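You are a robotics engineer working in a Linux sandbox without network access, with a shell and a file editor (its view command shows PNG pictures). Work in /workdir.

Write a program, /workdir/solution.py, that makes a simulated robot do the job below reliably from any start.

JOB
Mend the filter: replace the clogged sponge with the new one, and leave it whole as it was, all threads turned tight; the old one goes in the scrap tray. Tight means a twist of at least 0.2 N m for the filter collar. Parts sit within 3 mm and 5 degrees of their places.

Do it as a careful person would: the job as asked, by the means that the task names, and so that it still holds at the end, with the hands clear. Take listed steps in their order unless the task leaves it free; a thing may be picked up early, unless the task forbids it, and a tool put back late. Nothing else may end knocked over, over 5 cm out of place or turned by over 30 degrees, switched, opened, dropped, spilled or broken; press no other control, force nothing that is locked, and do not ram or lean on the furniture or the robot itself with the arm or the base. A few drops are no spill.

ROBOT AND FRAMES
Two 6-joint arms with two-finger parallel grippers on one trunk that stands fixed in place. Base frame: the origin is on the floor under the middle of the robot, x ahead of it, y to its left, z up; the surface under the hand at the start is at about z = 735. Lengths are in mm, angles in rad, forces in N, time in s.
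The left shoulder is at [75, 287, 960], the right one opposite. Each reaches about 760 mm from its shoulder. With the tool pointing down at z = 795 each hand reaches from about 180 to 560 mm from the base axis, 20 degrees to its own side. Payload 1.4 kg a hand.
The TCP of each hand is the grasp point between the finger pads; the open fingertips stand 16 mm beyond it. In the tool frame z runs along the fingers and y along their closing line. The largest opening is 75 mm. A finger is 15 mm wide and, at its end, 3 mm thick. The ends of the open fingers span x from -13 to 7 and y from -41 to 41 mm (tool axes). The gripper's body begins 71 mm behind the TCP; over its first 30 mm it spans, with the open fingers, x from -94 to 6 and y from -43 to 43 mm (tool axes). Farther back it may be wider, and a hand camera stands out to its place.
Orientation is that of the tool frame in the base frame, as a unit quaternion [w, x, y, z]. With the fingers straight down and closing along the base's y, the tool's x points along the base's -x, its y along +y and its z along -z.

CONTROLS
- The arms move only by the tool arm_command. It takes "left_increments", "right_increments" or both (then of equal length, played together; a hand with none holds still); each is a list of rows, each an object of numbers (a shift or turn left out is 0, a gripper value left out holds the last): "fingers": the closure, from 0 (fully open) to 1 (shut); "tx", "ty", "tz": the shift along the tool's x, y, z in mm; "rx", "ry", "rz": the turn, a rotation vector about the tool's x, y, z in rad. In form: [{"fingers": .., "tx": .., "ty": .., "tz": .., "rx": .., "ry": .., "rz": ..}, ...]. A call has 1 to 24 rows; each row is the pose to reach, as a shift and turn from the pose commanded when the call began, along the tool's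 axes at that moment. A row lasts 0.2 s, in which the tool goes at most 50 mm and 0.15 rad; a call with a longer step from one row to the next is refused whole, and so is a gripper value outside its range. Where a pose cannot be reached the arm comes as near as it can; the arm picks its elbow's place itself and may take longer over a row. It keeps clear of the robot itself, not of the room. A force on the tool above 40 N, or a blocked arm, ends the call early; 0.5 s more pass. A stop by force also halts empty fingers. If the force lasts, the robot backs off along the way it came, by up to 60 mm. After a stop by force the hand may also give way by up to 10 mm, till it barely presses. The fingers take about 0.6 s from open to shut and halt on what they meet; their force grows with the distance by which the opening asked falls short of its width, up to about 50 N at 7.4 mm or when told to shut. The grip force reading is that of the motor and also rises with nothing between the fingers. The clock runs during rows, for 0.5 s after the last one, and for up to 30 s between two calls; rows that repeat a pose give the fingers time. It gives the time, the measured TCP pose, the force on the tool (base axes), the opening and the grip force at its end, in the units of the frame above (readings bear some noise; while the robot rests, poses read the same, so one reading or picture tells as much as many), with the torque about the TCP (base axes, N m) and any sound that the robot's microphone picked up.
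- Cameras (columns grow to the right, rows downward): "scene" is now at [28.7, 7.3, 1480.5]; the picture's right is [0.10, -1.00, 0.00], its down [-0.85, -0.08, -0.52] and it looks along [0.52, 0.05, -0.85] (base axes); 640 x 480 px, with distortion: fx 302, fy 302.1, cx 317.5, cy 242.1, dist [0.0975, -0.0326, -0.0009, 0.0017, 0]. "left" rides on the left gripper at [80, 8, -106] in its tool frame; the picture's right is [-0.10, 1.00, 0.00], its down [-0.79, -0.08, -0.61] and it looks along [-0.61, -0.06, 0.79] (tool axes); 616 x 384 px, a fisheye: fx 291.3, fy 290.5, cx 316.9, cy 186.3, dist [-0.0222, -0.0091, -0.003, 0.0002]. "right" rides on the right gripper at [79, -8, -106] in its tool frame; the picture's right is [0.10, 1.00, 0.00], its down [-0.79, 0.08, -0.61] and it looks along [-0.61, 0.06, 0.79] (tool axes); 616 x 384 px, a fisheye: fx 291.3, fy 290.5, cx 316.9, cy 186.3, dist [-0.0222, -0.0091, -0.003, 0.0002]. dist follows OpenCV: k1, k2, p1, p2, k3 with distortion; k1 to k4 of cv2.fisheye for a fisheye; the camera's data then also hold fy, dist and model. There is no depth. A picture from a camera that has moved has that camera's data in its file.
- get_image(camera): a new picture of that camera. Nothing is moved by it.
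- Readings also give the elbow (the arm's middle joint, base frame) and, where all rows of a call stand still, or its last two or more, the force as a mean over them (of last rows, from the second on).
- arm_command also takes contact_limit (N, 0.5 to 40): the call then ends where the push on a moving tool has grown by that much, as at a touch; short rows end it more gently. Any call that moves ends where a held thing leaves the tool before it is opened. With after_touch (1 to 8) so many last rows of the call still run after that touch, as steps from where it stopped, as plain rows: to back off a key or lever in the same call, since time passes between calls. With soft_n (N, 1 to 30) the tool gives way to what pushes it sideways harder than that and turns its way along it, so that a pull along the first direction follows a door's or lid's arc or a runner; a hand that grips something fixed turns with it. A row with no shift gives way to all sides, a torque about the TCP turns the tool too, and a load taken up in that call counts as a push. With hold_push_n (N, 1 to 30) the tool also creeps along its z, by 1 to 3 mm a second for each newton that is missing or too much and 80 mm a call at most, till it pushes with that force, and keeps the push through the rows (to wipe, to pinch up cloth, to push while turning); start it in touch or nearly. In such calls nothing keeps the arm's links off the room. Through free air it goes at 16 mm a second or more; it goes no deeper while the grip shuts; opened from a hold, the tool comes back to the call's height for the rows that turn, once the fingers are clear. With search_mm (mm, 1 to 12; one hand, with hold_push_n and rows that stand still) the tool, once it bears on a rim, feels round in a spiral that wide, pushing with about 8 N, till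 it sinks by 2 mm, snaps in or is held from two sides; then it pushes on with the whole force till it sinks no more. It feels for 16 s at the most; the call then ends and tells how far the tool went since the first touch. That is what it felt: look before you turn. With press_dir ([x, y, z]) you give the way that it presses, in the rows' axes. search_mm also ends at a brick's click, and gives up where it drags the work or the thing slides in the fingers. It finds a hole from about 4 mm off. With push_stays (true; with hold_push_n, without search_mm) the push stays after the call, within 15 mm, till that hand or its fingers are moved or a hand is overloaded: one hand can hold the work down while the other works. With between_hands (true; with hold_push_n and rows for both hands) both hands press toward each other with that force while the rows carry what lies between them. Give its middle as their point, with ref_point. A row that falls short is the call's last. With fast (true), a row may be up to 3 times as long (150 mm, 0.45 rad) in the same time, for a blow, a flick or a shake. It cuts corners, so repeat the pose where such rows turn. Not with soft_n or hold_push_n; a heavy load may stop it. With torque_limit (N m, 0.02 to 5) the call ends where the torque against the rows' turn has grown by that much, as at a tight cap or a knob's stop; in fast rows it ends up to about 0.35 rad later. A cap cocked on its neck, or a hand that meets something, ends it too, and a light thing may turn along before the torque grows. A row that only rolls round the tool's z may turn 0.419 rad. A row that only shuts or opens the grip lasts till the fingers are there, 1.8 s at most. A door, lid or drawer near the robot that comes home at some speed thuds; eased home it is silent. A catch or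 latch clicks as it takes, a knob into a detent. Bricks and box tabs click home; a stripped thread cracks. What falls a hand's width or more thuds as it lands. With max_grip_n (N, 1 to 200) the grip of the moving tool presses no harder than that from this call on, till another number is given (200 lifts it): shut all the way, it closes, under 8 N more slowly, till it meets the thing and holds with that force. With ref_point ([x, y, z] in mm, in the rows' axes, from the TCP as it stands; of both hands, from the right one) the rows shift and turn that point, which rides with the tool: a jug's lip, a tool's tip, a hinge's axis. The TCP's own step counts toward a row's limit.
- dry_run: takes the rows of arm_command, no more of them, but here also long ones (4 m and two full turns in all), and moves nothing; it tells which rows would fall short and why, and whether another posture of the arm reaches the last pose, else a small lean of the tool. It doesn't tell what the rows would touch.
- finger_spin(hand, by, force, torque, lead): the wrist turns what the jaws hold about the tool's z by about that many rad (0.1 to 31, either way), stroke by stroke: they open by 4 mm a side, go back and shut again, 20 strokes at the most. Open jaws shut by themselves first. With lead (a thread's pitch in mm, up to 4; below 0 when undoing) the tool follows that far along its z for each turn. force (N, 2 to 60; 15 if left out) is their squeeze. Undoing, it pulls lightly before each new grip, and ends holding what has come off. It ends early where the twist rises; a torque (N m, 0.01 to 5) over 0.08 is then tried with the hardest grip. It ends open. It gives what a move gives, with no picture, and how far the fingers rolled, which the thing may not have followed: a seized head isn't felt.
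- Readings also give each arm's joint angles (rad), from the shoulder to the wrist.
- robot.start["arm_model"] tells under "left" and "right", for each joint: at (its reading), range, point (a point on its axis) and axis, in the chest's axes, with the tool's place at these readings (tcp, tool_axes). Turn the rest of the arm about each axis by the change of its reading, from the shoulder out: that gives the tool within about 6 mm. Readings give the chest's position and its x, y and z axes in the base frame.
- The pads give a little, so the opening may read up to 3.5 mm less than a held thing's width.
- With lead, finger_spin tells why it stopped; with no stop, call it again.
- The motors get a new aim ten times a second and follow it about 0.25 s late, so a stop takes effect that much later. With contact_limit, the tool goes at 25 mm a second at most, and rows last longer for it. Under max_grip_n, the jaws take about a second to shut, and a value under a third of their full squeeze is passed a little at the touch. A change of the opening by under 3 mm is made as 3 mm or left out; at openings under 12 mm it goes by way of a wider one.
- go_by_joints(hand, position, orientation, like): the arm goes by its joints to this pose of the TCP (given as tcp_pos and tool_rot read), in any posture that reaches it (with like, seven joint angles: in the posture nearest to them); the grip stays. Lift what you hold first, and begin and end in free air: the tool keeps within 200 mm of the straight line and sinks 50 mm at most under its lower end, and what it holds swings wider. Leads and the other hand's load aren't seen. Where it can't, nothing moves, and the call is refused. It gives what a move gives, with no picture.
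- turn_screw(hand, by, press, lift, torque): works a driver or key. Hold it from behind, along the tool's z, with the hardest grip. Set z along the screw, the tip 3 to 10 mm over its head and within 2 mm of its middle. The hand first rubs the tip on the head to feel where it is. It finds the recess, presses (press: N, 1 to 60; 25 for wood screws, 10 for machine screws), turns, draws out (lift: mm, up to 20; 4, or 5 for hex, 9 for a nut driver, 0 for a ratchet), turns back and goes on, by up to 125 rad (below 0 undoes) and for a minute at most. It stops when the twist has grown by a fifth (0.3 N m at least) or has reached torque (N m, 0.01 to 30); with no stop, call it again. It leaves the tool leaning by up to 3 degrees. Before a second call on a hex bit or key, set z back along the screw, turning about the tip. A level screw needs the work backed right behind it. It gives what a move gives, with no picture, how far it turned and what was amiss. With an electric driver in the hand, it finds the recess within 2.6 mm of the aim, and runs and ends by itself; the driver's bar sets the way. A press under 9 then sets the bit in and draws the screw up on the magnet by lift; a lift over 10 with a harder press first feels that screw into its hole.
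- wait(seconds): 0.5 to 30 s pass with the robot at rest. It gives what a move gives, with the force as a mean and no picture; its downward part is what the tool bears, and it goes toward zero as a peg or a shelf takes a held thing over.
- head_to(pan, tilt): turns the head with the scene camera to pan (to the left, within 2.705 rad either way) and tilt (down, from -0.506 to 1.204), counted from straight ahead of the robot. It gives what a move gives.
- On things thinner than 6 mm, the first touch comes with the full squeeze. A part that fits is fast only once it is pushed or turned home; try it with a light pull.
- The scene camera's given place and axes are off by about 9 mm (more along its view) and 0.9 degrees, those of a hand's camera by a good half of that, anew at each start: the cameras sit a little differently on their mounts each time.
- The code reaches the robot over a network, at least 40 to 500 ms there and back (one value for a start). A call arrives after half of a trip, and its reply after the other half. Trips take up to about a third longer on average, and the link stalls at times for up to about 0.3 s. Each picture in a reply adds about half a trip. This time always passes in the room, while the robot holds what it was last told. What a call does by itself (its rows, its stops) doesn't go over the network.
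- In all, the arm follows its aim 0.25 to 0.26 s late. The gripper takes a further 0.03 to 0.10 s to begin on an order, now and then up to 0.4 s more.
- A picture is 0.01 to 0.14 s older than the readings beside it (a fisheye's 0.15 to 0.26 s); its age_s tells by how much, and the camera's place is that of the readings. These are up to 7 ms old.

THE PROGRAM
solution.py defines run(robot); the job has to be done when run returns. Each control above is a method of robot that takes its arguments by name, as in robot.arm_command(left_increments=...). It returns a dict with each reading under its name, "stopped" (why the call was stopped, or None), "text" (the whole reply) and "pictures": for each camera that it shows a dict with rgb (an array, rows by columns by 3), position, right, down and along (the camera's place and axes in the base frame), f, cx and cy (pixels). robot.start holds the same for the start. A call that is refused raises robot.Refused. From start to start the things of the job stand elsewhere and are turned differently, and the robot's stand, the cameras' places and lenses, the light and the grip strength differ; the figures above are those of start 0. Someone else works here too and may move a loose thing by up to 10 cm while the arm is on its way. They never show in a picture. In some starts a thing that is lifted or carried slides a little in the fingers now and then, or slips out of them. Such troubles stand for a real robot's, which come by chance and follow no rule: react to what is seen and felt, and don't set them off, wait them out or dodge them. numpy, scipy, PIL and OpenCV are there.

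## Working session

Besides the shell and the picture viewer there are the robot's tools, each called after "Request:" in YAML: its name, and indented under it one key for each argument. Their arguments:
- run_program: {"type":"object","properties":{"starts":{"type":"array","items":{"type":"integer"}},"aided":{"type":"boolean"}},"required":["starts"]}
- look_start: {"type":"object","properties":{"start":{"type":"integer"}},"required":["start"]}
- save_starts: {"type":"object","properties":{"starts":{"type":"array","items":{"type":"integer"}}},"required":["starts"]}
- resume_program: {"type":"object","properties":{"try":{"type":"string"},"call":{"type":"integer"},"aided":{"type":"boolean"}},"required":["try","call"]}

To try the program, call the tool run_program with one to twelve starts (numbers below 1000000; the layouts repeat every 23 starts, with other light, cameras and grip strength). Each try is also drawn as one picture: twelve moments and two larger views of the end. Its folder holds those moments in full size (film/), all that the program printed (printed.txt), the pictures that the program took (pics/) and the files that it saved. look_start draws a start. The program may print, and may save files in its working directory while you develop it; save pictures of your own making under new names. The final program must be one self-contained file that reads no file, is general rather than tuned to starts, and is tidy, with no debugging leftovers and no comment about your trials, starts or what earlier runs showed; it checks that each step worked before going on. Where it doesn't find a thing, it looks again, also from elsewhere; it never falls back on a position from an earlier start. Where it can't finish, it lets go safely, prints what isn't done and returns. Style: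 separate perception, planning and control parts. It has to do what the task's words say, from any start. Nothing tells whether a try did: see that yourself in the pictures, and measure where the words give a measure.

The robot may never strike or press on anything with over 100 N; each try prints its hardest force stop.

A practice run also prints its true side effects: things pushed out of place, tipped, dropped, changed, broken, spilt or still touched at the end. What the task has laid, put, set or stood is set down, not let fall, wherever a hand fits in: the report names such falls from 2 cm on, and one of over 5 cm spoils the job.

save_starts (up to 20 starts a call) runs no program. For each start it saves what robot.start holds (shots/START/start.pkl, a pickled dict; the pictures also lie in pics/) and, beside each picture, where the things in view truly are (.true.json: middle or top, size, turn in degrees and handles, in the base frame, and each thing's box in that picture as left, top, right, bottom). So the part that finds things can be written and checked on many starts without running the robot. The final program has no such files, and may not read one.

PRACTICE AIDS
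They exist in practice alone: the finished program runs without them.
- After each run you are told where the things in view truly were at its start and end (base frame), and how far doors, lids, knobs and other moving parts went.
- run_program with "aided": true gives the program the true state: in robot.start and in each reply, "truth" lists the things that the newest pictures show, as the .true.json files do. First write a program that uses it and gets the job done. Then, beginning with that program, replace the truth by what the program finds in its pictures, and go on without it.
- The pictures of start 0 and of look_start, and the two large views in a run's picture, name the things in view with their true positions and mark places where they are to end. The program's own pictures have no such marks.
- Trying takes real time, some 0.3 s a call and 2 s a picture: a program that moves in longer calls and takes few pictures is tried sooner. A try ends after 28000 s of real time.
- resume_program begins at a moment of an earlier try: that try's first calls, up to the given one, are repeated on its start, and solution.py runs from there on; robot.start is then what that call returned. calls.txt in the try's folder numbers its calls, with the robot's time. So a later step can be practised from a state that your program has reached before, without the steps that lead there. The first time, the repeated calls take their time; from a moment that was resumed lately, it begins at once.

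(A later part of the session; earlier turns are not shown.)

Request:
run_program:
  starts: [198,199,200,201,202,203,204,205,206,207,208,209]

```text
start 198: the program ran to its end; ended at 773 s after 368 calls; force stops 0; side effects: none; picture: runs/032_start198/film.png
truly, at the start (base frame, mm): filter foot middle [432.0, -100.0, 805.0], turned -109.0 degrees; new sponge middle [380.0, -304.0, 769.0], turned -156.0 degrees; filter collar middle [432.0, -100.0, 842.0], turned -109.0 degrees; lift tube middle [432.0, -100.0, 895.0], turned -109.0 degrees; clogged sponge middle [432.0, -100.0, 809.0], turned -109.0 degrees; airlift scrap top [417.0, 67.0, 748.0], turned -89.0 degrees; scrap tray middle [417.0, 67.0, 755.0], turned -89.0 degrees; filter work board middle [469.0, -112.0, 739.0], turned -89.0 degrees; filter leaflet middle [627.0, -111.0, 877.0], turned -89.0 degrees
truly, at the end (base frame, mm): filter foot middle [444.0, -100.0, 805.0], turned 178.0 degrees; new sponge middle [444.0, -101.0, 809.0], turned 156.0 degrees; filter collar middle [444.0, -100.0, 842.0], turned 76.0 degrees; lift tube middle [444.0, -100.0, 895.0], turned -86.0 degrees; clogged sponge middle [419.0, 67.0, 773.0], turned -87.0 degrees; airlift scrap top [417.0, 67.0, 748.0], turned -89.0 degrees

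start 199: the program ran to its end; ended at 799 s after 346 calls; force stops 1, the hardest at 40 N; side effects: none; picture: runs/032_start199/film.png
truly, at the start (base frame, mm): filter foot middle [352.0, 97.0, 805.0], turned -128.0 degrees; new sponge middle [417.0, -84.0, 769.0], turned -15.0 degrees; filter collar middle [352.0, 97.0, 842.0], turned -128.0 degrees; lift tube middle [352.0, 97.0, 895.0], turned -128.0 degrees; clogged sponge middle [352.0, 97.0, 809.0], turned -128.0 degrees; airlift scrap top [467.0, 254.0, 748.0], turned -90.0 degrees; scrap tray middle [467.0, 254.0, 755.0], turned -90.0 degrees; filter work board middle [518.0, 74.0, 739.0], turned -90.0 degrees; filter leaflet middle [677.0, 75.0, 877.0], turned -90.0 degrees
truly, at the end (base frame, mm): filter foot middle [363.0, 97.0, 805.0], turned 94.0 degrees; new sponge middle [362.0, 97.0, 809.0], turned -140.0 degrees; filter collar middle [363.0, 97.0, 842.0], turned 137.0 degrees; lift tube middle [363.0, 97.0, 895.0], turned -147.0 degrees; clogged sponge middle [467.0, 255.0, 773.0], turned -86.0 degrees; airlift scrap top [467.0, 254.0, 748.0], turned -90.0 degrees; scrap tray middle [467.0, 254.0, 755.0], turned -90.0 degrees

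start 200: the program ran to its end; ended at 708 s after 338 calls; force stops 0; side effects: none; picture: runs/032_start200/film.png
truly, at the start (base frame, mm): filter foot middle [401.0, -38.0, 805.0], turned -107.0 degrees; new sponge middle [383.0, -220.0, 769.0], turned -109.0 degrees; filter collar middle [401.0, -38.0, 842.0], turned -107.0 degrees; lift tube middle [401.0, -38.0, 895.0], turned -107.0 degrees; clogged sponge middle [401.0, -38.0, 809.0], turned -107.0 degrees; airlift scrap top [465.0, 153.0, 748.0], turned -93.0 degrees; scrap tray middle [465.0, 153.0, 755.0], turned -93.0 degrees; filter work board middle [507.0, -29.0, 739.0], turned -93.0 degrees
truly, at the end (base frame, mm): filter foot middle [400.0, -27.0, 805.0], turned 118.0 degrees; new sponge middle [400.0, -26.0, 809.0], turned 138.0 degrees; filter collar middle [400.0, -27.0, 842.0], turned 146.0 degrees; lift tube middle [400.0, -27.0, 895.0], turned -120.0 degrees; clogged sponge middle [468.0, 158.0, 773.0], turned -83.0 degrees; airlift scrap top [466.0, 153.0, 748.0], turned -93.0 degrees

start 201: the program ran to its end; ended at 700 s after 313 calls; force stops 0; side effects: none; picture: runs/032_start201/film.png
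truly, at the start (base frame, mm): filter foot middle [332.0, -52.0, 805.0], turned -110.0 degrees; new sponge middle [456.0, -115.0, 769.0], turned 110.0 degrees; filter collar middle [332.0, -52.0, 842.0], turned -110.0 degrees; lift tube middle [332.0, -52.0, 895.0], turned -110.0 degrees; clogged sponge middle [332.0, -52.0, 809.0], turned -110.0 degrees; airlift scrap top [468.0, 96.0, 748.0], turned -90.0 degrees; scrap tray middle [468.0, 96.0, 755.0], turned -90.0 degrees; filter work board middle [517.0, -84.0, 739.0], turned -90.0 degrees; filter leaflet middle [676.0, -85.0, 877.0], turned -90.0 degrees
truly, at the end (base frame, mm): filter foot middle [351.0, -52.0, 805.0], turned -176.0 degrees; new sponge middle [351.0, -53.0, 809.0], turned 42.0 degrees; filter collar middle [351.0, -52.0, 842.0], turned 107.0 degrees; lift tube middle [351.0, -52.0, 895.0], turned -136.0 degrees; clogged sponge middle [468.0, 103.0, 773.0], turned -69.0 degrees

start 202: the program ran to its end; ended at 778 s after 342 calls; force stops 0; side effects: none; picture: runs/032_start202/film.png
truly, at the start (base frame, mm): filter foot middle [472.0, 70.0, 805.0], turned -70.0 degrees; new sponge middle [608.0, -26.0, 769.0], turned 112.0 degrees; filter collar middle [472.0, 70.0, 842.0], turned -70.0 degrees; lift tube middle [472.0, 70.0, 895.0], turned -70.0 degrees; clogged sponge middle [472.0, 70.0, 809.0], turned -70.0 degrees; airlift scrap top [558.0, 224.0, 748.0], turned -89.0 degrees; scrap tray middle [558.0, 224.0, 755.0], turned -89.0 degrees
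truly, at the end (base frame, mm): filter foot middle [478.0, 73.0, 805.0], turned -154.0 degrees; new sponge middle [478.0, 73.0, 809.0], turned 44.0 degrees; filter collar middle [478.0, 73.0, 842.0], turned -33.0 degrees; lift tube middle [478.0, 73.0, 895.0], turned -97.0 degrees; clogged sponge middle [557.0, 227.0, 773.0], turned -41.0 degrees; airlift scrap top [558.0, 224.0, 748.0], turned -89.0 degrees

start 203: the program ran to its end; ended at 769 s after 363 calls; force stops 0; side effects: none; picture: runs/032_start203/film.png
truly, at the start (base frame, mm): filter foot middle [445.0, -1.0, 805.0], turned -85.0 degrees; new sponge middle [507.0, -145.0, 769.0], turned 133.0 degrees; filter collar middle [445.0, -1.0, 842.0], turned -85.0 degrees; lift tube middle [445.0, -1.0, 895.0], turned -85.0 degrees; clogged sponge middle [445.0, -1.0, 809.0], turned -85.0 degrees; airlift scrap top [446.0, 182.0, 748.0], turned -87.0 degrees; scrap tray middle [446.0, 182.0, 755.0], turned -87.0 degrees; filter work board middle [506.0, 5.0, 739.0], turned -87.0 degrees; filter leaflet middle [664.0, 15.0, 877.0], turned -87.0 degrees
truly, at the end (base frame, mm): filter foot middle [459.0, 4.0, 805.0], turned -150.0 degrees; new sponge middle [460.0, 4.0, 809.0], turned 96.0 degrees; filter collar middle [459.0, 4.0, 842.0], turned -135.0 degrees; lift tube middle [459.0, 4.0, 895.0], turned -130.0 degrees; clogged sponge middle [450.0, 178.0, 773.0], turned -65.0 degrees; airlift scrap top [446.0, 182.0, 748.0], turned -87.0 degrees; scrap tray middle [446.0, 182.0, 755.0], turned -87.0 degrees

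start 204: the program ran to its end; ended at 735 s after 323 calls; force stops 0; side effects: none; picture: runs/032_start204/film.png
truly, at the start (base frame, mm): filter foot middle [406.0, 11.0, 805.0], turned -55.0 degrees; new sponge middle [516.0, -110.0, 769.0], turned -90.0 degrees; filter collar middle [406.0, 11.0, 842.0], turned -55.0 degrees; lift tube middle [406.0, 11.0, 895.0], turned -55.0 degrees; clogged sponge middle [406.0, 11.0, 809.0], turned -55.0 degrees; airlift scrap top [504.0, 223.0, 748.0], turned -90.0 degrees; scrap tray middle [504.0, 223.0, 755.0], turned -90.0 degrees; filter work board middle [553.0, 42.0, 739.0], turned -90.0 degrees
truly, at the end (base frame, mm): filter foot middle [404.0, 11.0, 805.0], turned 169.0 degrees; new sponge middle [404.0, 12.0, 809.0], turned 154.0 degrees; filter collar middle [404.0, 11.0, 842.0], turned -91.0 degrees; lift tube middle [404.0, 11.0, 895.0], turned -31.0 degrees; clogged sponge middle [508.0, 220.0, 773.0], turned -24.0 degrees; airlift scrap top [504.0, 223.0, 748.0], turned -90.0 degrees; scrap tray middle [504.0, 223.0, 755.0], turned -90.0 degrees

start 205: the program ran to its end; ended at 684 s after 321 calls; force stops 0; side effects: none; picture: runs/032_start205/film.png
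truly, at the start (base frame, mm): filter foot middle [343.0, -90.0, 805.0], turned -84.0 degrees; new sponge middle [490.0, -159.0, 769.0], turned -71.0 degrees; filter collar middle [343.0, -90.0, 842.0], turned -84.0 degrees; lift tube middle [343.0, -90.0, 895.0], turned -84.0 degrees; clogged sponge middle [343.0, -90.0, 809.0], turned -84.0 degrees; airlift scrap top [445.0, 199.0, 748.0], turned -88.0 degrees; scrap tray middle [445.0, 199.0, 755.0], turned -88.0 degrees; filter work board middle [501.0, 21.0, 739.0], turned -88.0 degrees; filter leaflet middle [660.0, 27.0, 877.0], turned -88.0 degrees
truly, at the end (base frame, mm): filter foot middle [346.0, -85.0, 805.0], turned -139.0 degrees; new sponge middle [347.0, -85.0, 809.0], turned -124.0 degrees; filter collar middle [346.0, -85.0, 842.0], turned 153.0 degrees; lift tube middle [346.0, -85.0, 895.0], turned -121.0 degrees; clogged sponge middle [441.0, 200.0, 773.0], turned -30.0 degrees; scrap tray middle [445.0, 199.0, 755.0], turned -88.0 degrees

start 206: the program ran to its end; ended at 773 s after 329 calls; force stops 0; side effects: none; picture: runs/032_start206/film.png
truly, at the start (base frame, mm): filter foot middle [404.0, -49.0, 805.0], turned -67.0 degrees; new sponge middle [439.0, -266.0, 769.0], turned -24.0 degrees; filter collar middle [404.0, -49.0, 842.0], turned -67.0 degrees; lift tube middle [404.0, -49.0, 895.0], turned -67.0 degrees; clogged sponge middle [404.0, -49.0, 809.0], turned -67.0 degrees; airlift scrap top [497.0, 130.0, 748.0], turned -91.0 degrees; scrap tray middle [497.0, 130.0, 755.0], turned -91.0 degrees; filter work board middle [542.0, -52.0, 739.0], turned -91.0 degrees
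truly, at the end (base frame, mm): filter foot middle [416.0, -41.0, 805.0], turned -137.0 degrees; new sponge middle [416.0, -41.0, 809.0], turned -91.0 degrees; filter collar middle [416.0, -41.0, 842.0], turned 95.0 degrees; lift tube middle [416.0, -41.0, 895.0], turned -77.0 degrees; clogged sponge middle [496.0, 130.0, 773.0], turned -30.0 degrees; airlift scrap top [497.0, 130.0, 748.0], turned -91.0 degrees

start 207: the program ran to its end; ended at 904 s after 368 calls; force stops 0; side effects: none; picture: runs/032_start207/film.png
truly, at the start (base frame, mm): filter foot middle [433.0, 51.0, 805.0], turned -52.0 degrees; new sponge middle [517.0, -157.0, 769.0], turned 90.0 degrees; filter collar middle [433.0, 51.0, 842.0], turned -52.0 degrees; lift tube middle [433.0, 51.0, 895.0], turned -52.0 degrees; clogged sponge middle [433.0, 51.0, 809.0], turned -52.0 degrees; airlift scrap top [553.0, 227.0, 748.0], turned -90.0 degrees; scrap tray middle [553.0, 227.0, 755.0], turned -90.0 degrees
truly, at the end (base frame, mm): filter foot middle [434.0, 50.0, 805.0], turned 168.0 degrees; new sponge middle [433.0, 50.0, 809.0], turned 0.0 degrees; filter collar middle [434.0, 50.0, 842.0], turned -171.0 degrees; lift tube middle [434.0, 50.0, 895.0], turned -28.0 degrees; clogged sponge middle [557.0, 229.0, 773.0], turned -22.0 degrees; airlift scrap top [553.0, 227.0, 748.0], turned -90.0 degrees

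start 208: the program ran to its end; ended at 872 s after 347 calls; force stops 0; side effects: none; picture: runs/032_start208/film.png
truly, at the start (base frame, mm): filter foot middle [496.0, 22.0, 805.0], turned -76.0 degrees; new sponge middle [406.0, -122.0, 769.0], turned 163.0 degrees; filter collar middle [496.0, 22.0, 842.0], turned -76.0 degrees; lift tube middle [496.0, 22.0, 895.0], turned -76.0 degrees; clogged sponge middle [496.0, 22.0, 809.0], turned -76.0 degrees; airlift scrap top [473.0, 212.0, 748.0], turned -89.0 degrees; scrap tray middle [473.0, 212.0, 755.0], turned -89.0 degrees; filter work board middle [526.0, 33.0, 739.0], turned -89.0 degrees
truly, at the end (base frame, mm): filter foot middle [460.0, 52.0, 805.0], turned 149.0 degrees; new sponge middle [460.0, 52.0, 809.0], turned 28.0 degrees; filter collar middle [460.0, 52.0, 842.0], turned -163.0 degrees; lift tube middle [460.0, 52.0, 895.0], turned -76.0 degrees; clogged sponge middle [475.0, 213.0, 773.0], turned -53.0 degrees; airlift scrap top [473.0, 212.0, 748.0], turned -89.0 degrees; scrap tray middle [473.0, 212.0, 755.0], turned -89.0 degrees

start 209: the program ran to its end; ended at 669 s after 326 calls; force stops 0; side effects: none; picture: runs/032_start209/film.png
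truly, at the start (base frame, mm): filter foot middle [335.0, -82.0, 805.0], turned -124.0 degrees; new sponge middle [443.0, -258.0, 769.0], turned 96.0 degrees; filter collar middle [335.0, -82.0, 842.0], turned -124.0 degrees; lift tube middle [335.0, -82.0, 895.0], turned -124.0 degrees; clogged sponge middle [335.0, -82.0, 809.0], turned -124.0 degrees; airlift scrap top [470.0, 136.0, 748.0], turned -92.0 degrees; scrap tray middle [470.0, 136.0, 755.0], turned -92.0 degrees; filter work board middle [514.0, -45.0, 739.0], turned -92.0 degrees; filter leaflet middle [673.0, -51.0, 877.0], turned -92.0 degrees
truly, at the end (base frame, mm): filter foot middle [342.0, -79.0, 805.0], turned 161.0 degrees; new sponge middle [343.0, -80.0, 809.0], turned 45.0 degrees; filter collar middle [342.0, -79.0, 842.0], turned 46.0 degrees; lift tube middle [342.0, -79.0, 895.0], turned -150.0 degrees; clogged sponge middle [473.0, 143.0, 773.0], turned -87.0 degrees; airlift scrap top [471.0, 136.0, 748.0], turned -92.0 degrees
```

```bash
cd /workdir && wc -c runs/032_*/printed.txt | tail -13; cat > tmp/t.py <<'E'
import cv2,glob,numpy as np,sys
ims=[]
for d in sorted(glob.glob(sys.argv[1])):
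    f=sorted(glob.glob(d+'/film/*')); im=cv2.imread(d+'/film.png')[600:1000,53:587]
    im=cv2.resize(im,(427,320)); cv2.putText(im,d[-3:],(5,20),0,0.7,(0,255,255),2); ims.append(im)
while len(ims)%4: ims.append(0*ims[0])
cv2.imwrite('tmp/m.png',np.vstack([np.hstack(ims[i:i+4]) for i in range(0,len(ims),4)]))
E
./py tmp/t.py 'runs/032_*'; ls runs/032_start199/film | head -20
```

```text
0 runs/032_start198/printed.txt
0 runs/032_start199/printed.txt
0 runs/032_start200/printed.txt
0 runs/032_start201/printed.txt
0 runs/032_start202/printed.txt
0 runs/032_start203/printed.txt
0 runs/032_start204/printed.txt
0 runs/032_start205/printed.txt
0 runs/032_start206/printed.txt
0 runs/032_start207/printed.txt
0 runs/032_start208/printed.txt
0 runs/032_start209/printed.txt
0 total
00_0s.png
01_33s.png
02_57s.png
03_97s.png
04_140s.png
05_200s.png
06_251s.png
07_351s.png
08_489s.png
09_637s.png
10_710s.png
11_799s.png
```

View /workdir/tmp/m.png

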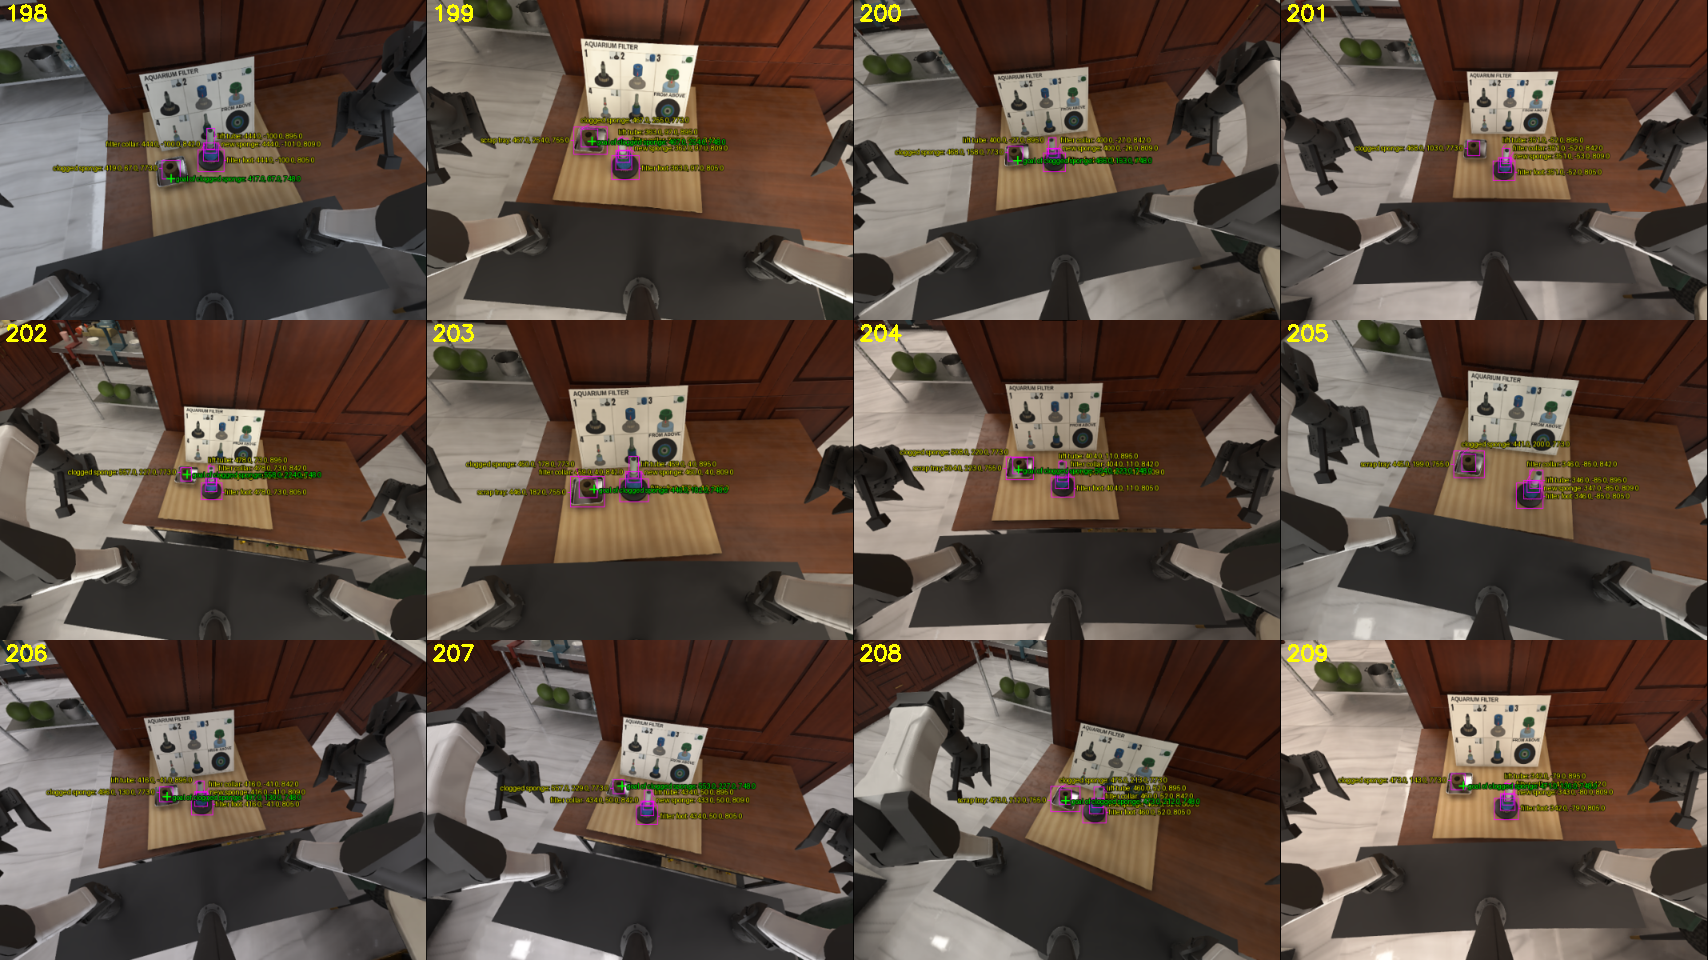

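Request:
run_program:
  starts: [210,211,212,213,214,215,216,217,218,219,220]

```text
start 210: the program ran to its end; ended at 718 s after 317 calls; force stops 0; side effects: none; picture: runs/033_start210/film.png
truly, at the start (base frame, mm): filter foot middle [346.0, -112.0, 805.0], turned -91.0 degrees; new sponge middle [510.0, -203.0, 769.0], turned 115.0 degrees; filter collar middle [346.0, -112.0, 842.0], turned -91.0 degrees; lift tube middle [346.0, -112.0, 895.0], turned -91.0 degrees; clogged sponge middle [346.0, -112.0, 809.0], turned -91.0 degrees; airlift scrap top [468.0, 185.0, 748.0], turned -91.0 degrees; scrap tray middle [468.0, 185.0, 755.0], turned -91.0 degrees; filter work board middle [514.0, 3.0, 739.0], turned -91.0 degrees; filter leaflet middle [673.0, 0.0, 877.0], turned -91.0 degrees
truly, at the end (base frame, mm): filter foot middle [351.0, -115.0, 805.0], turned -152.0 degrees; new sponge middle [352.0, -116.0, 809.0], turned 64.0 degrees; filter collar middle [351.0, -115.0, 842.0], turned 148.0 degrees; lift tube middle [351.0, -115.0, 895.0], turned -124.0 degrees; clogged sponge middle [478.0, 184.0, 773.0], turned -32.0 degrees; airlift scrap top [468.0, 185.0, 748.0], turned -91.0 degrees; scrap tray middle [468.0, 185.0, 755.0], turned -91.0 degrees

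start 211: the program ran to its end; ended at 779 s after 352 calls; force stops 0; side effects: none; picture: runs/033_start211/film.png
truly, at the start (base frame, mm): filter foot middle [437.0, -121.0, 805.0], turned -87.0 degrees; new sponge middle [378.0, -276.0, 769.0], turned 40.0 degrees; filter collar middle [437.0, -121.0, 842.0], turned -87.0 degrees; lift tube middle [437.0, -121.0, 895.0], turned -87.0 degrees; clogged sponge middle [437.0, -121.0, 809.0], turned -87.0 degrees; airlift scrap top [443.0, 80.0, 748.0], turned -86.0 degrees; scrap tray middle [443.0, 80.0, 755.0], turned -86.0 degrees; filter work board middle [504.0, -97.0, 739.0], turned -86.0 degrees; filter leaflet middle [662.0, -87.0, 877.0], turned -86.0 degrees
truly, at the end (base frame, mm): filter foot middle [444.0, -115.0, 805.0], turned 147.0 degrees; new sponge middle [443.0, -115.0, 809.0], turned -75.0 degrees; filter collar middle [444.0, -115.0, 842.0], turned 174.0 degrees; lift tube middle [444.0, -115.0, 895.0], turned -63.0 degrees; clogged sponge middle [449.0, 83.0, 773.0], turned -59.0 degrees; airlift scrap top [443.0, 80.0, 748.0], turned -86.0 degrees

start 212: the program ran to its end; ended at 726 s after 344 calls; force stops 0; side effects: none; picture: runs/033_start212/film.png
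truly, at the start (base frame, mm): filter foot middle [237.0, -197.0, 805.0], turned -156.0 degrees; filter collar middle [237.0, -197.0, 842.0], turned -156.0 degrees; lift tube middle [237.0, -197.0, 895.0], turned -156.0 degrees; clogged sponge middle [237.0, -197.0, 809.0], turned -156.0 degrees; airlift scrap top [453.0, -172.0, 748.0], turned -135.0 degrees; filter work board middle [361.0, -335.0, 739.0], turned -135.0 degrees; filter leaflet middle [474.0, -447.0, 877.0], turned -135.0 degrees; scrap tray middle [453.0, -172.0, 755.0], turned -135.0 degrees
truly, at the end (base frame, mm): filter foot middle [246.0, -194.0, 805.0], turned 86.0 degrees; new sponge middle [247.0, -194.0, 809.0], turned -1.0 degrees; filter collar middle [246.0, -194.0, 842.0], turned 109.0 degrees; lift tube middle [246.0, -194.0, 895.0], turned -174.0 degrees; clogged sponge middle [452.0, -175.0, 773.0], turned -176.0 degrees; airlift scrap top [453.0, -172.0, 748.0], turned -135.0 degrees; filter leaflet middle [474.0, -447.0, 877.0], turned -135.0 degrees; filter work board middle [362.0, -335.0, 739.0], turned -135.0 degrees; scrap tray middle [453.0, -172.0, 755.0], turned -135.0 degrees

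start 213: the program ran to its end; ended at 734 s after 317 calls; force stops 0; side effects: none; picture: runs/033_start213/film.png
truly, at the start (base frame, mm): filter foot middle [244.0, 166.0, 805.0], turned -63.0 degrees; new sponge middle [481.0, 189.0, 769.0], turned 70.0 degrees; filter collar middle [244.0, 166.0, 842.0], turned -63.0 degrees; lift tube middle [244.0, 166.0, 895.0], turned -63.0 degrees; clogged sponge middle [244.0, 166.0, 809.0], turned -63.0 degrees; airlift scrap top [210.0, 369.0, 748.0], turned -44.0 degrees; scrap tray middle [210.0, 369.0, 755.0], turned -44.0 degrees; filter work board middle [374.0, 279.0, 739.0], turned -44.0 degrees; filter leaflet middle [485.0, 393.0, 877.0], turned -44.0 degrees
truly, at the end (base frame, mm): filter foot middle [272.0, 166.0, 805.0], turned -115.0 degrees; new sponge middle [273.0, 166.0, 809.0], turned -43.0 degrees; filter collar middle [272.0, 166.0, 842.0], turned -155.0 degrees; lift tube middle [272.0, 166.0, 895.0], turned -54.0 degrees; clogged sponge middle [207.0, 371.0, 773.0], turned -4.0 degrees; airlift scrap top [210.0, 369.0, 748.0], turned -44.0 degrees; scrap tray middle [210.0, 369.0, 755.0], turned -44.0 degrees; filter leaflet middle [485.0, 393.0, 877.0], turned -44.0 degrees; filter work board middle [374.0, 279.0, 739.0], turned -44.0 degrees

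start 214: the program ran to its end; ended at 695 s after 327 calls; force stops 0; side effects: none; picture: runs/033_start214/film.png
truly, at the start (base frame, mm): filter foot middle [375.0, 20.0, 805.0], turned -54.0 degrees; new sponge middle [450.0, -153.0, 769.0], turned 165.0 degrees; filter collar middle [375.0, 20.0, 842.0], turned -54.0 degrees; lift tube middle [375.0, 20.0, 895.0], turned -54.0 degrees; clogged sponge middle [375.0, 20.0, 809.0], turned -54.0 degrees; airlift scrap top [457.0, 215.0, 748.0], turned -90.0 degrees; scrap tray middle [457.0, 215.0, 755.0], turned -90.0 degrees; filter work board middle [508.0, 35.0, 739.0], turned -90.0 degrees; filter leaflet middle [667.0, 36.0, 877.0], turned -90.0 degrees
truly, at the end (base frame, mm): filter foot middle [380.0, 19.0, 805.0], turned -134.0 degrees; new sponge middle [381.0, 19.0, 809.0], turned 96.0 degrees; filter collar middle [380.0, 19.0, 842.0], turned 134.0 degrees; lift tube middle [380.0, 19.0, 895.0], turned -19.0 degrees; clogged sponge middle [460.0, 219.0, 773.0], turned 1.0 degrees; airlift scrap top [458.0, 215.0, 748.0], turned -90.0 degrees; scrap tray middle [458.0, 215.0, 755.0], turned -90.0 degrees

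start 215: the program ran to its end; ended at 758 s after 333 calls; force stops 0; side effects: none; picture: runs/033_start215/film.png
truly, at the start (base frame, mm): filter foot middle [418.0, 88.0, 805.0], turned -101.0 degrees; new sponge middle [300.0, 64.0, 769.0], turned 32.0 degrees; filter collar middle [418.0, 88.0, 842.0], turned -101.0 degrees; lift tube middle [418.0, 88.0, 895.0], turned -101.0 degrees; clogged sponge middle [418.0, 88.0, 809.0], turned -101.0 degrees; airlift scrap top [397.0, 299.0, 748.0], turned -88.0 degrees; scrap tray middle [397.0, 299.0, 755.0], turned -88.0 degrees; filter work board middle [455.0, 121.0, 739.0], turned -88.0 degrees; filter leaflet middle [613.0, 128.0, 877.0], turned -88.0 degrees
truly, at the end (base frame, mm): filter foot middle [425.0, 83.0, 805.0], turned -148.0 degrees; new sponge middle [426.0, 82.0, 809.0], turned -22.0 degrees; filter collar middle [425.0, 83.0, 842.0], turned -112.0 degrees; lift tube middle [425.0, 83.0, 895.0], turned -124.0 degrees; clogged sponge middle [392.0, 296.0, 773.0], turned -53.0 degrees; airlift scrap top [397.0, 299.0, 748.0], turned -88.0 degrees; scrap tray middle [397.0, 299.0, 755.0], turned -88.0 degrees

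start 216: the program ran to its end; ended at 883 s after 382 calls; force stops 0; side effects: none; picture: runs/033_start216/film.png
truly, at the start (base frame, mm): filter foot middle [421.0, 16.0, 805.0], turned -89.0 degrees; new sponge middle [462.0, -159.0, 769.0], turned -37.0 degrees; filter collar middle [421.0, 16.0, 842.0], turned -89.0 degrees; lift tube middle [421.0, 16.0, 895.0], turned -89.0 degrees; clogged sponge middle [421.0, 16.0, 809.0], turned -89.0 degrees; airlift scrap top [409.0, 152.0, 748.0], turned -89.0 degrees; scrap tray middle [409.0, 152.0, 755.0], turned -89.0 degrees; filter work board middle [462.0, -28.0, 739.0], turned -89.0 degrees; filter leaflet middle [621.0, -25.0, 877.0], turned -89.0 degrees
truly, at the end (base frame, mm): filter foot middle [409.0, 8.0, 805.0], turned -157.0 degrees; new sponge middle [408.0, 7.0, 809.0], turned -87.0 degrees; filter collar middle [409.0, 8.0, 842.0], turned 133.0 degrees; lift tube middle [409.0, 8.0, 895.0], turned -61.0 degrees; clogged sponge middle [406.0, 151.0, 773.0], turned -69.0 degrees; airlift scrap top [410.0, 151.0, 748.0], turned -89.0 degrees; scrap tray middle [410.0, 151.0, 755.0], turned -89.0 degrees

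start 217: the program ran to its end; ended at 697 s after 322 calls; force stops 0; side effects: none; picture: runs/033_start217/film.png
truly, at the start (base frame, mm): filter foot middle [393.0, -117.0, 805.0], turned -78.0 degrees; new sponge middle [567.0, -303.0, 769.0], turned -76.0 degrees; filter collar middle [393.0, -117.0, 842.0], turned -78.0 degrees; lift tube middle [393.0, -117.0, 895.0], turned -78.0 degrees; clogged sponge middle [393.0, -117.0, 809.0], turned -78.0 degrees; airlift scrap top [497.0, 79.0, 748.0], turned -89.0 degrees; scrap tray middle [497.0, 79.0, 755.0], turned -89.0 degrees; filter work board middle [550.0, -100.0, 739.0], turned -89.0 degrees
truly, at the end (base frame, mm): filter foot middle [402.0, -113.0, 805.0], turned -160.0 degrees; new sponge middle [403.0, -114.0, 809.0], turned -157.0 degrees; filter collar middle [402.0, -113.0, 842.0], turned 123.0 degrees; lift tube middle [402.0, -113.0, 895.0], turned -101.0 degrees; clogged sponge middle [494.0, 85.0, 773.0], turned -48.0 degrees; airlift scrap top [497.0, 79.0, 748.0], turned -89.0 degrees

start 218: the program ran to its end; ended at 765 s after 359 calls; force stops 0; side effects: none; picture: runs/033_start218/film.png
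truly, at the start (base frame, mm): filter foot middle [462.0, 46.0, 805.0], turned -170.0 degrees; new sponge middle [413.0, -244.0, 769.0], turned -84.0 degrees; filter collar middle [462.0, 46.0, 842.0], turned -170.0 degrees; lift tube middle [462.0, 46.0, 895.0], turned -170.0 degrees; clogged sponge middle [462.0, 46.0, 809.0], turned -170.0 degrees; airlift scrap top [680.0, 76.0, 748.0], turned -134.0 degrees; filter work board middle [590.0, -88.0, 739.0], turned -134.0 degrees; filter leaflet middle [704.0, -198.0, 877.0], turned -134.0 degrees
truly, at the end (base frame, mm): filter foot middle [458.0, 38.0, 805.0], turned 123.0 degrees; new sponge middle [459.0, 37.0, 809.0], turned -132.0 degrees; filter collar middle [458.0, 38.0, 842.0], turned 54.0 degrees; lift tube middle [458.0, 38.0, 895.0], turned -172.0 degrees; clogged sponge middle [680.0, 80.0, 773.0], turned -142.0 degrees; airlift scrap top [680.0, 76.0, 748.0], turned -134.0 degrees

start 219: the program ran to its end; ended at 696 s after 329 calls; force stops 0; side effects: none; picture: runs/033_start219/film.png
truly, at the start (base frame, mm): filter foot middle [382.0, -12.0, 805.0], turned -135.0 degrees; new sponge middle [538.0, -122.0, 769.0], turned 40.0 degrees; filter collar middle [382.0, -12.0, 842.0], turned -135.0 degrees; lift tube middle [382.0, -12.0, 895.0], turned -135.0 degrees; clogged sponge middle [382.0, -12.0, 809.0], turned -135.0 degrees; airlift scrap top [500.0, 149.0, 748.0], turned -90.0 degrees; scrap tray middle [500.0, 149.0, 755.0], turned -90.0 degrees; filter work board middle [550.0, -31.0, 739.0], turned -90.0 degrees
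truly, at the end (base frame, mm): filter foot middle [384.0, -11.0, 805.0], turned 159.0 degrees; new sponge middle [383.0, -12.0, 809.0], turned -15.0 degrees; filter collar middle [384.0, -11.0, 842.0], turned 89.0 degrees; lift tube middle [384.0, -11.0, 895.0], turned -158.0 degrees; clogged sponge middle [505.0, 151.0, 773.0], turned -95.0 degrees; airlift scrap top [501.0, 149.0, 748.0], turned -90.0 degrees

start 220: the program ran to its end; ended at 773 s after 376 calls; force stops 0; side effects: none; picture: runs/033_start220/film.png
truly, at the start (base frame, mm): filter foot middle [422.0, -53.0, 805.0], turned -69.0 degrees; new sponge middle [476.0, -288.0, 769.0], turned -109.0 degrees; filter collar middle [422.0, -53.0, 842.0], turned -69.0 degrees; lift tube middle [422.0, -53.0, 895.0], turned -69.0 degrees; clogged sponge middle [422.0, -53.0, 809.0], turned -69.0 degrees; airlift scrap top [511.0, 90.0, 748.0], turned -92.0 degrees; scrap tray middle [511.0, 90.0, 755.0], turned -92.0 degrees; filter work board middle [554.0, -92.0, 739.0], turned -92.0 degrees
truly, at the end (base frame, mm): filter foot middle [423.0, -56.0, 805.0], turned -161.0 degrees; new sponge middle [424.0, -57.0, 809.0], turned -161.0 degrees; filter collar middle [423.0, -56.0, 842.0], turned 120.0 degrees; lift tube middle [423.0, -56.0, 895.0], turned -120.0 degrees; clogged sponge middle [519.0, 87.0, 773.0], turned -57.0 degrees; airlift scrap top [511.0, 90.0, 748.0], turned -92.0 degrees
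```

```bash
cd /workdir && cat runs/033_*/printed.txt | wc -c; ./py tmp/t.py 'runs/033_*'; md5sum solution.py runs/03[23]_*/solution.py | cut -c1-32 | sort | uniq -c; for s in 032_start199 032_start207 033_start216; do echo $s $(ls runs/$s/pics | wc -l); awk '{print $4}' runs/$s/calls.txt | sort | uniq -c | tr '\n' ' '; echo; done; grep -il "stop" runs/032_start199/*.txt
```

```text
0
     24 2f1de44f984289132e464a9d7e4516a8
032_start199 152
    273 arm_command      73 get_image 
032_start207 164
    289 arm_command      79 get_image 
033_start216 180
    295 arm_command      87 get_image 
```

View /workdir/tmp/m.png

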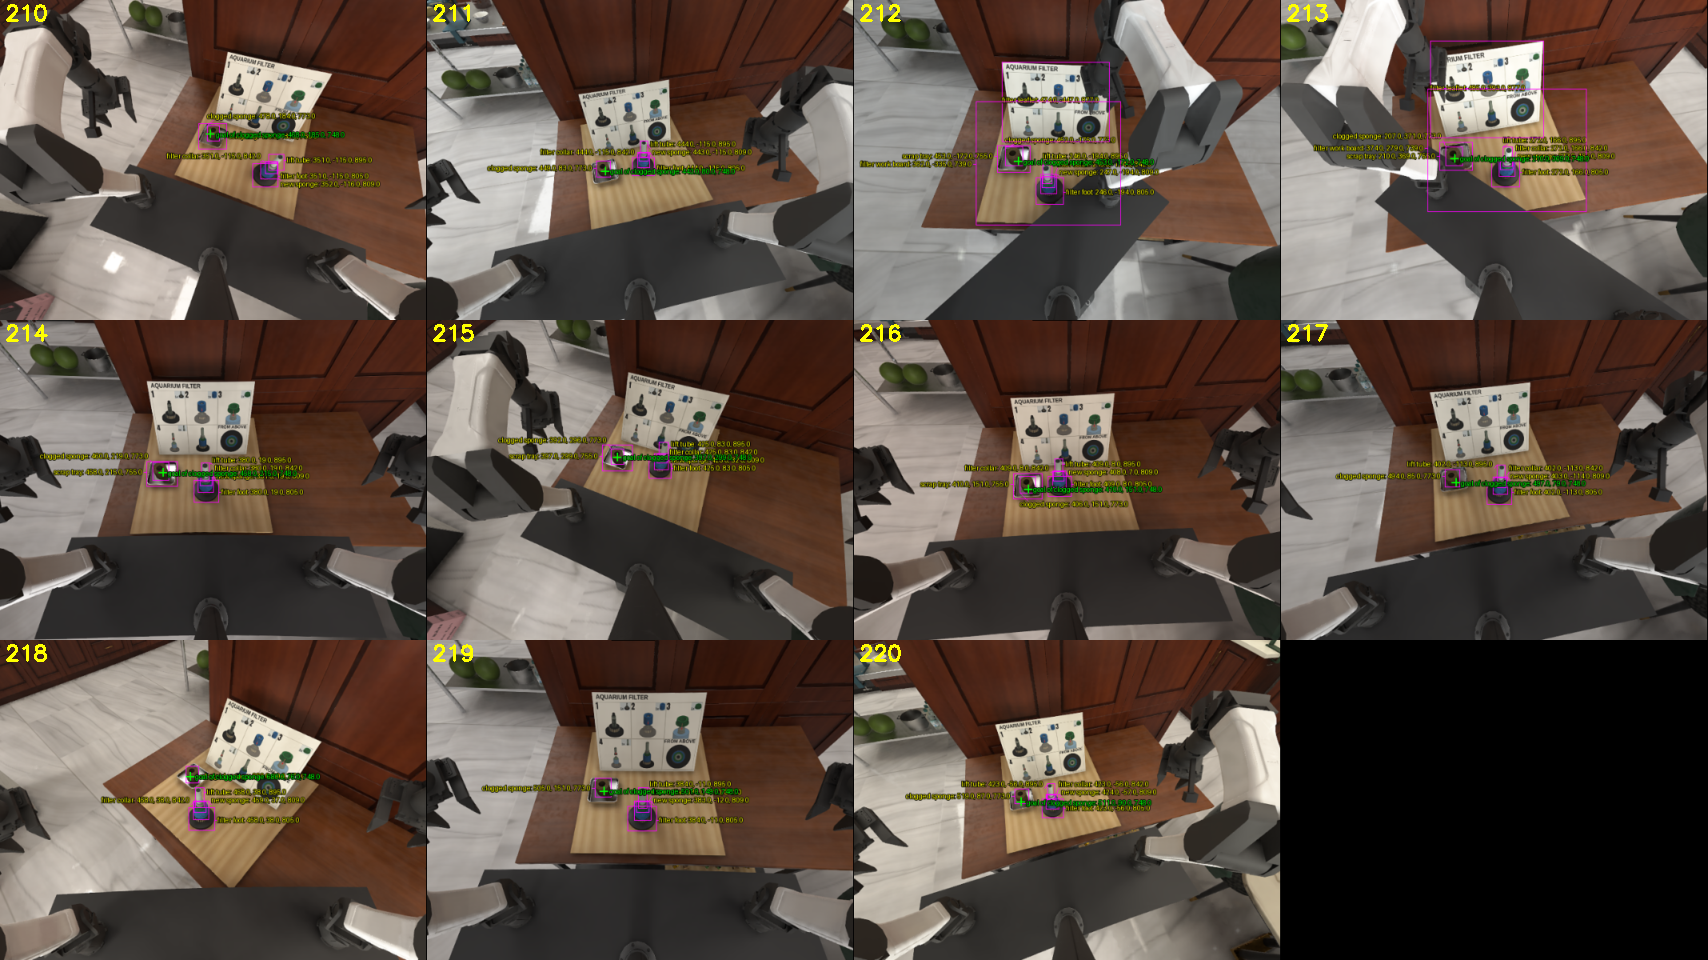

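View /workdir/runs/032_start199/film.png

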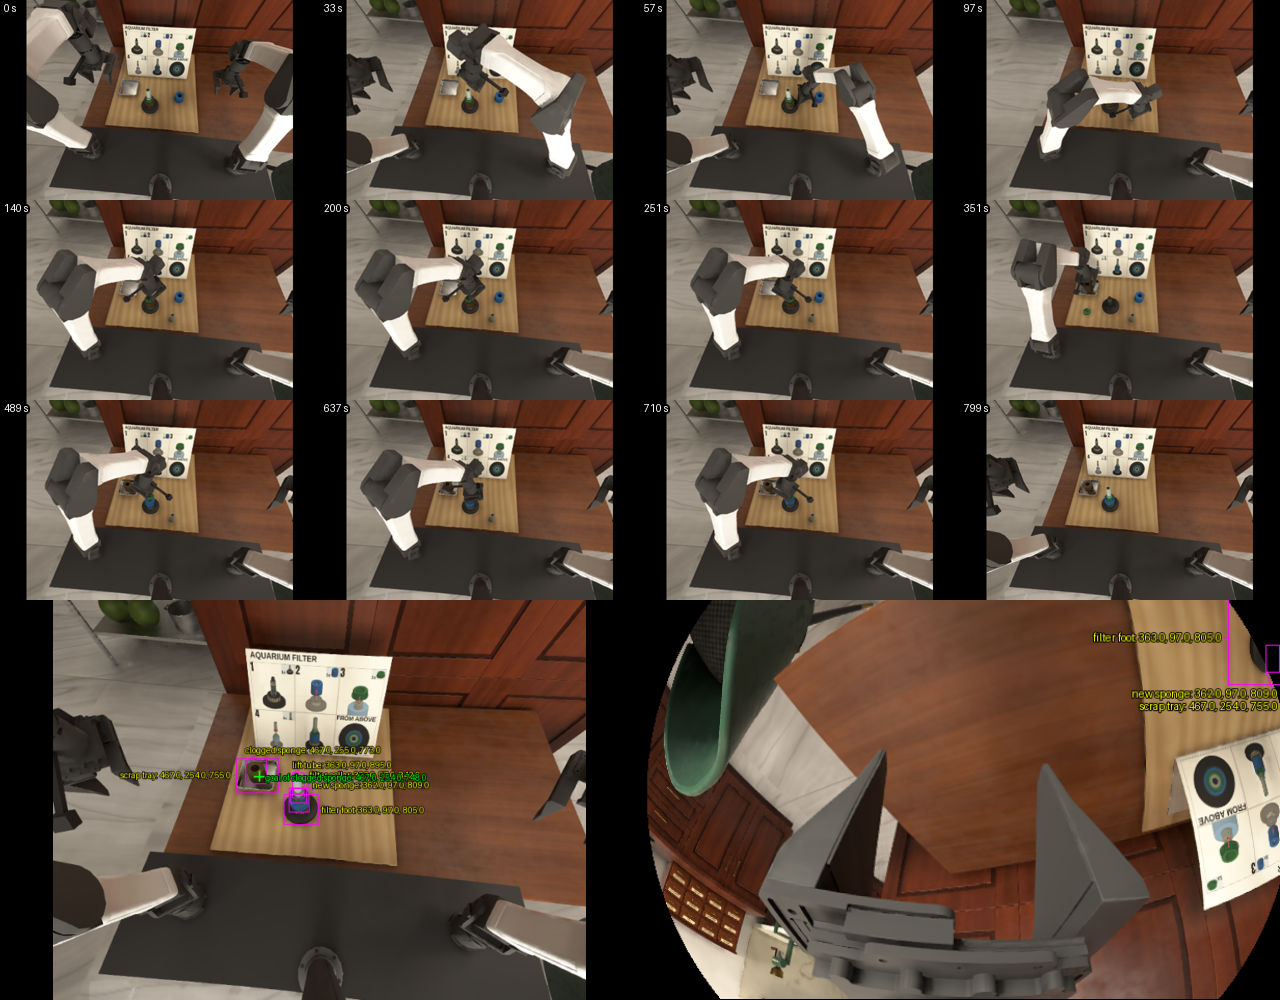

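```bash
cd /workdir && cat > tmp/t2.py <<'E'
import cv2,glob,numpy as np,sys
f=sorted(glob.glob(f'runs/{sys.argv[1]}/pics/*.png'))[3:]
ims=[]
for p in f:
    im=cv2.resize(cv2.imread(p),(192,120),interpolation=cv2.INTER_AREA); cv2.putText(im,p.split('/')[-1][:5],(2,11),0,0.4,(0,255,255),1); ims.append(im)
while len(ims)%10: ims.append(0*ims[0])
cv2.imwrite(sys.argv[2],np.vstack([np.hstack(ims[i:i+10]) for i in range(0,len(ims),10)]))
E
./py tmp/t2.py 033_start216 tmp/m1.png; ./py tmp/t2.py 032_start207 tmp/m2.png; grep -niE "trial|run [0-9]|start [0-9]|layout|debug|todo|earlier|tuned" solution.py; ./py lint.py | grep -v "const _"; grep -nE "^# [A-Z]" solution.py | grep -E "Perception|Planning|Control|Geometry"
```

```text
15:# Geometry
164:# Perception: pictures, colours and outline fitting
516:# Perception: the gripper as its own camera sees it
606:# Perception: the things of the job
892:# Planning: postures, grips and routes
1333:# Control: the arms
1618:# Control: looking, taking and setting down
1984:# Control: the job
```

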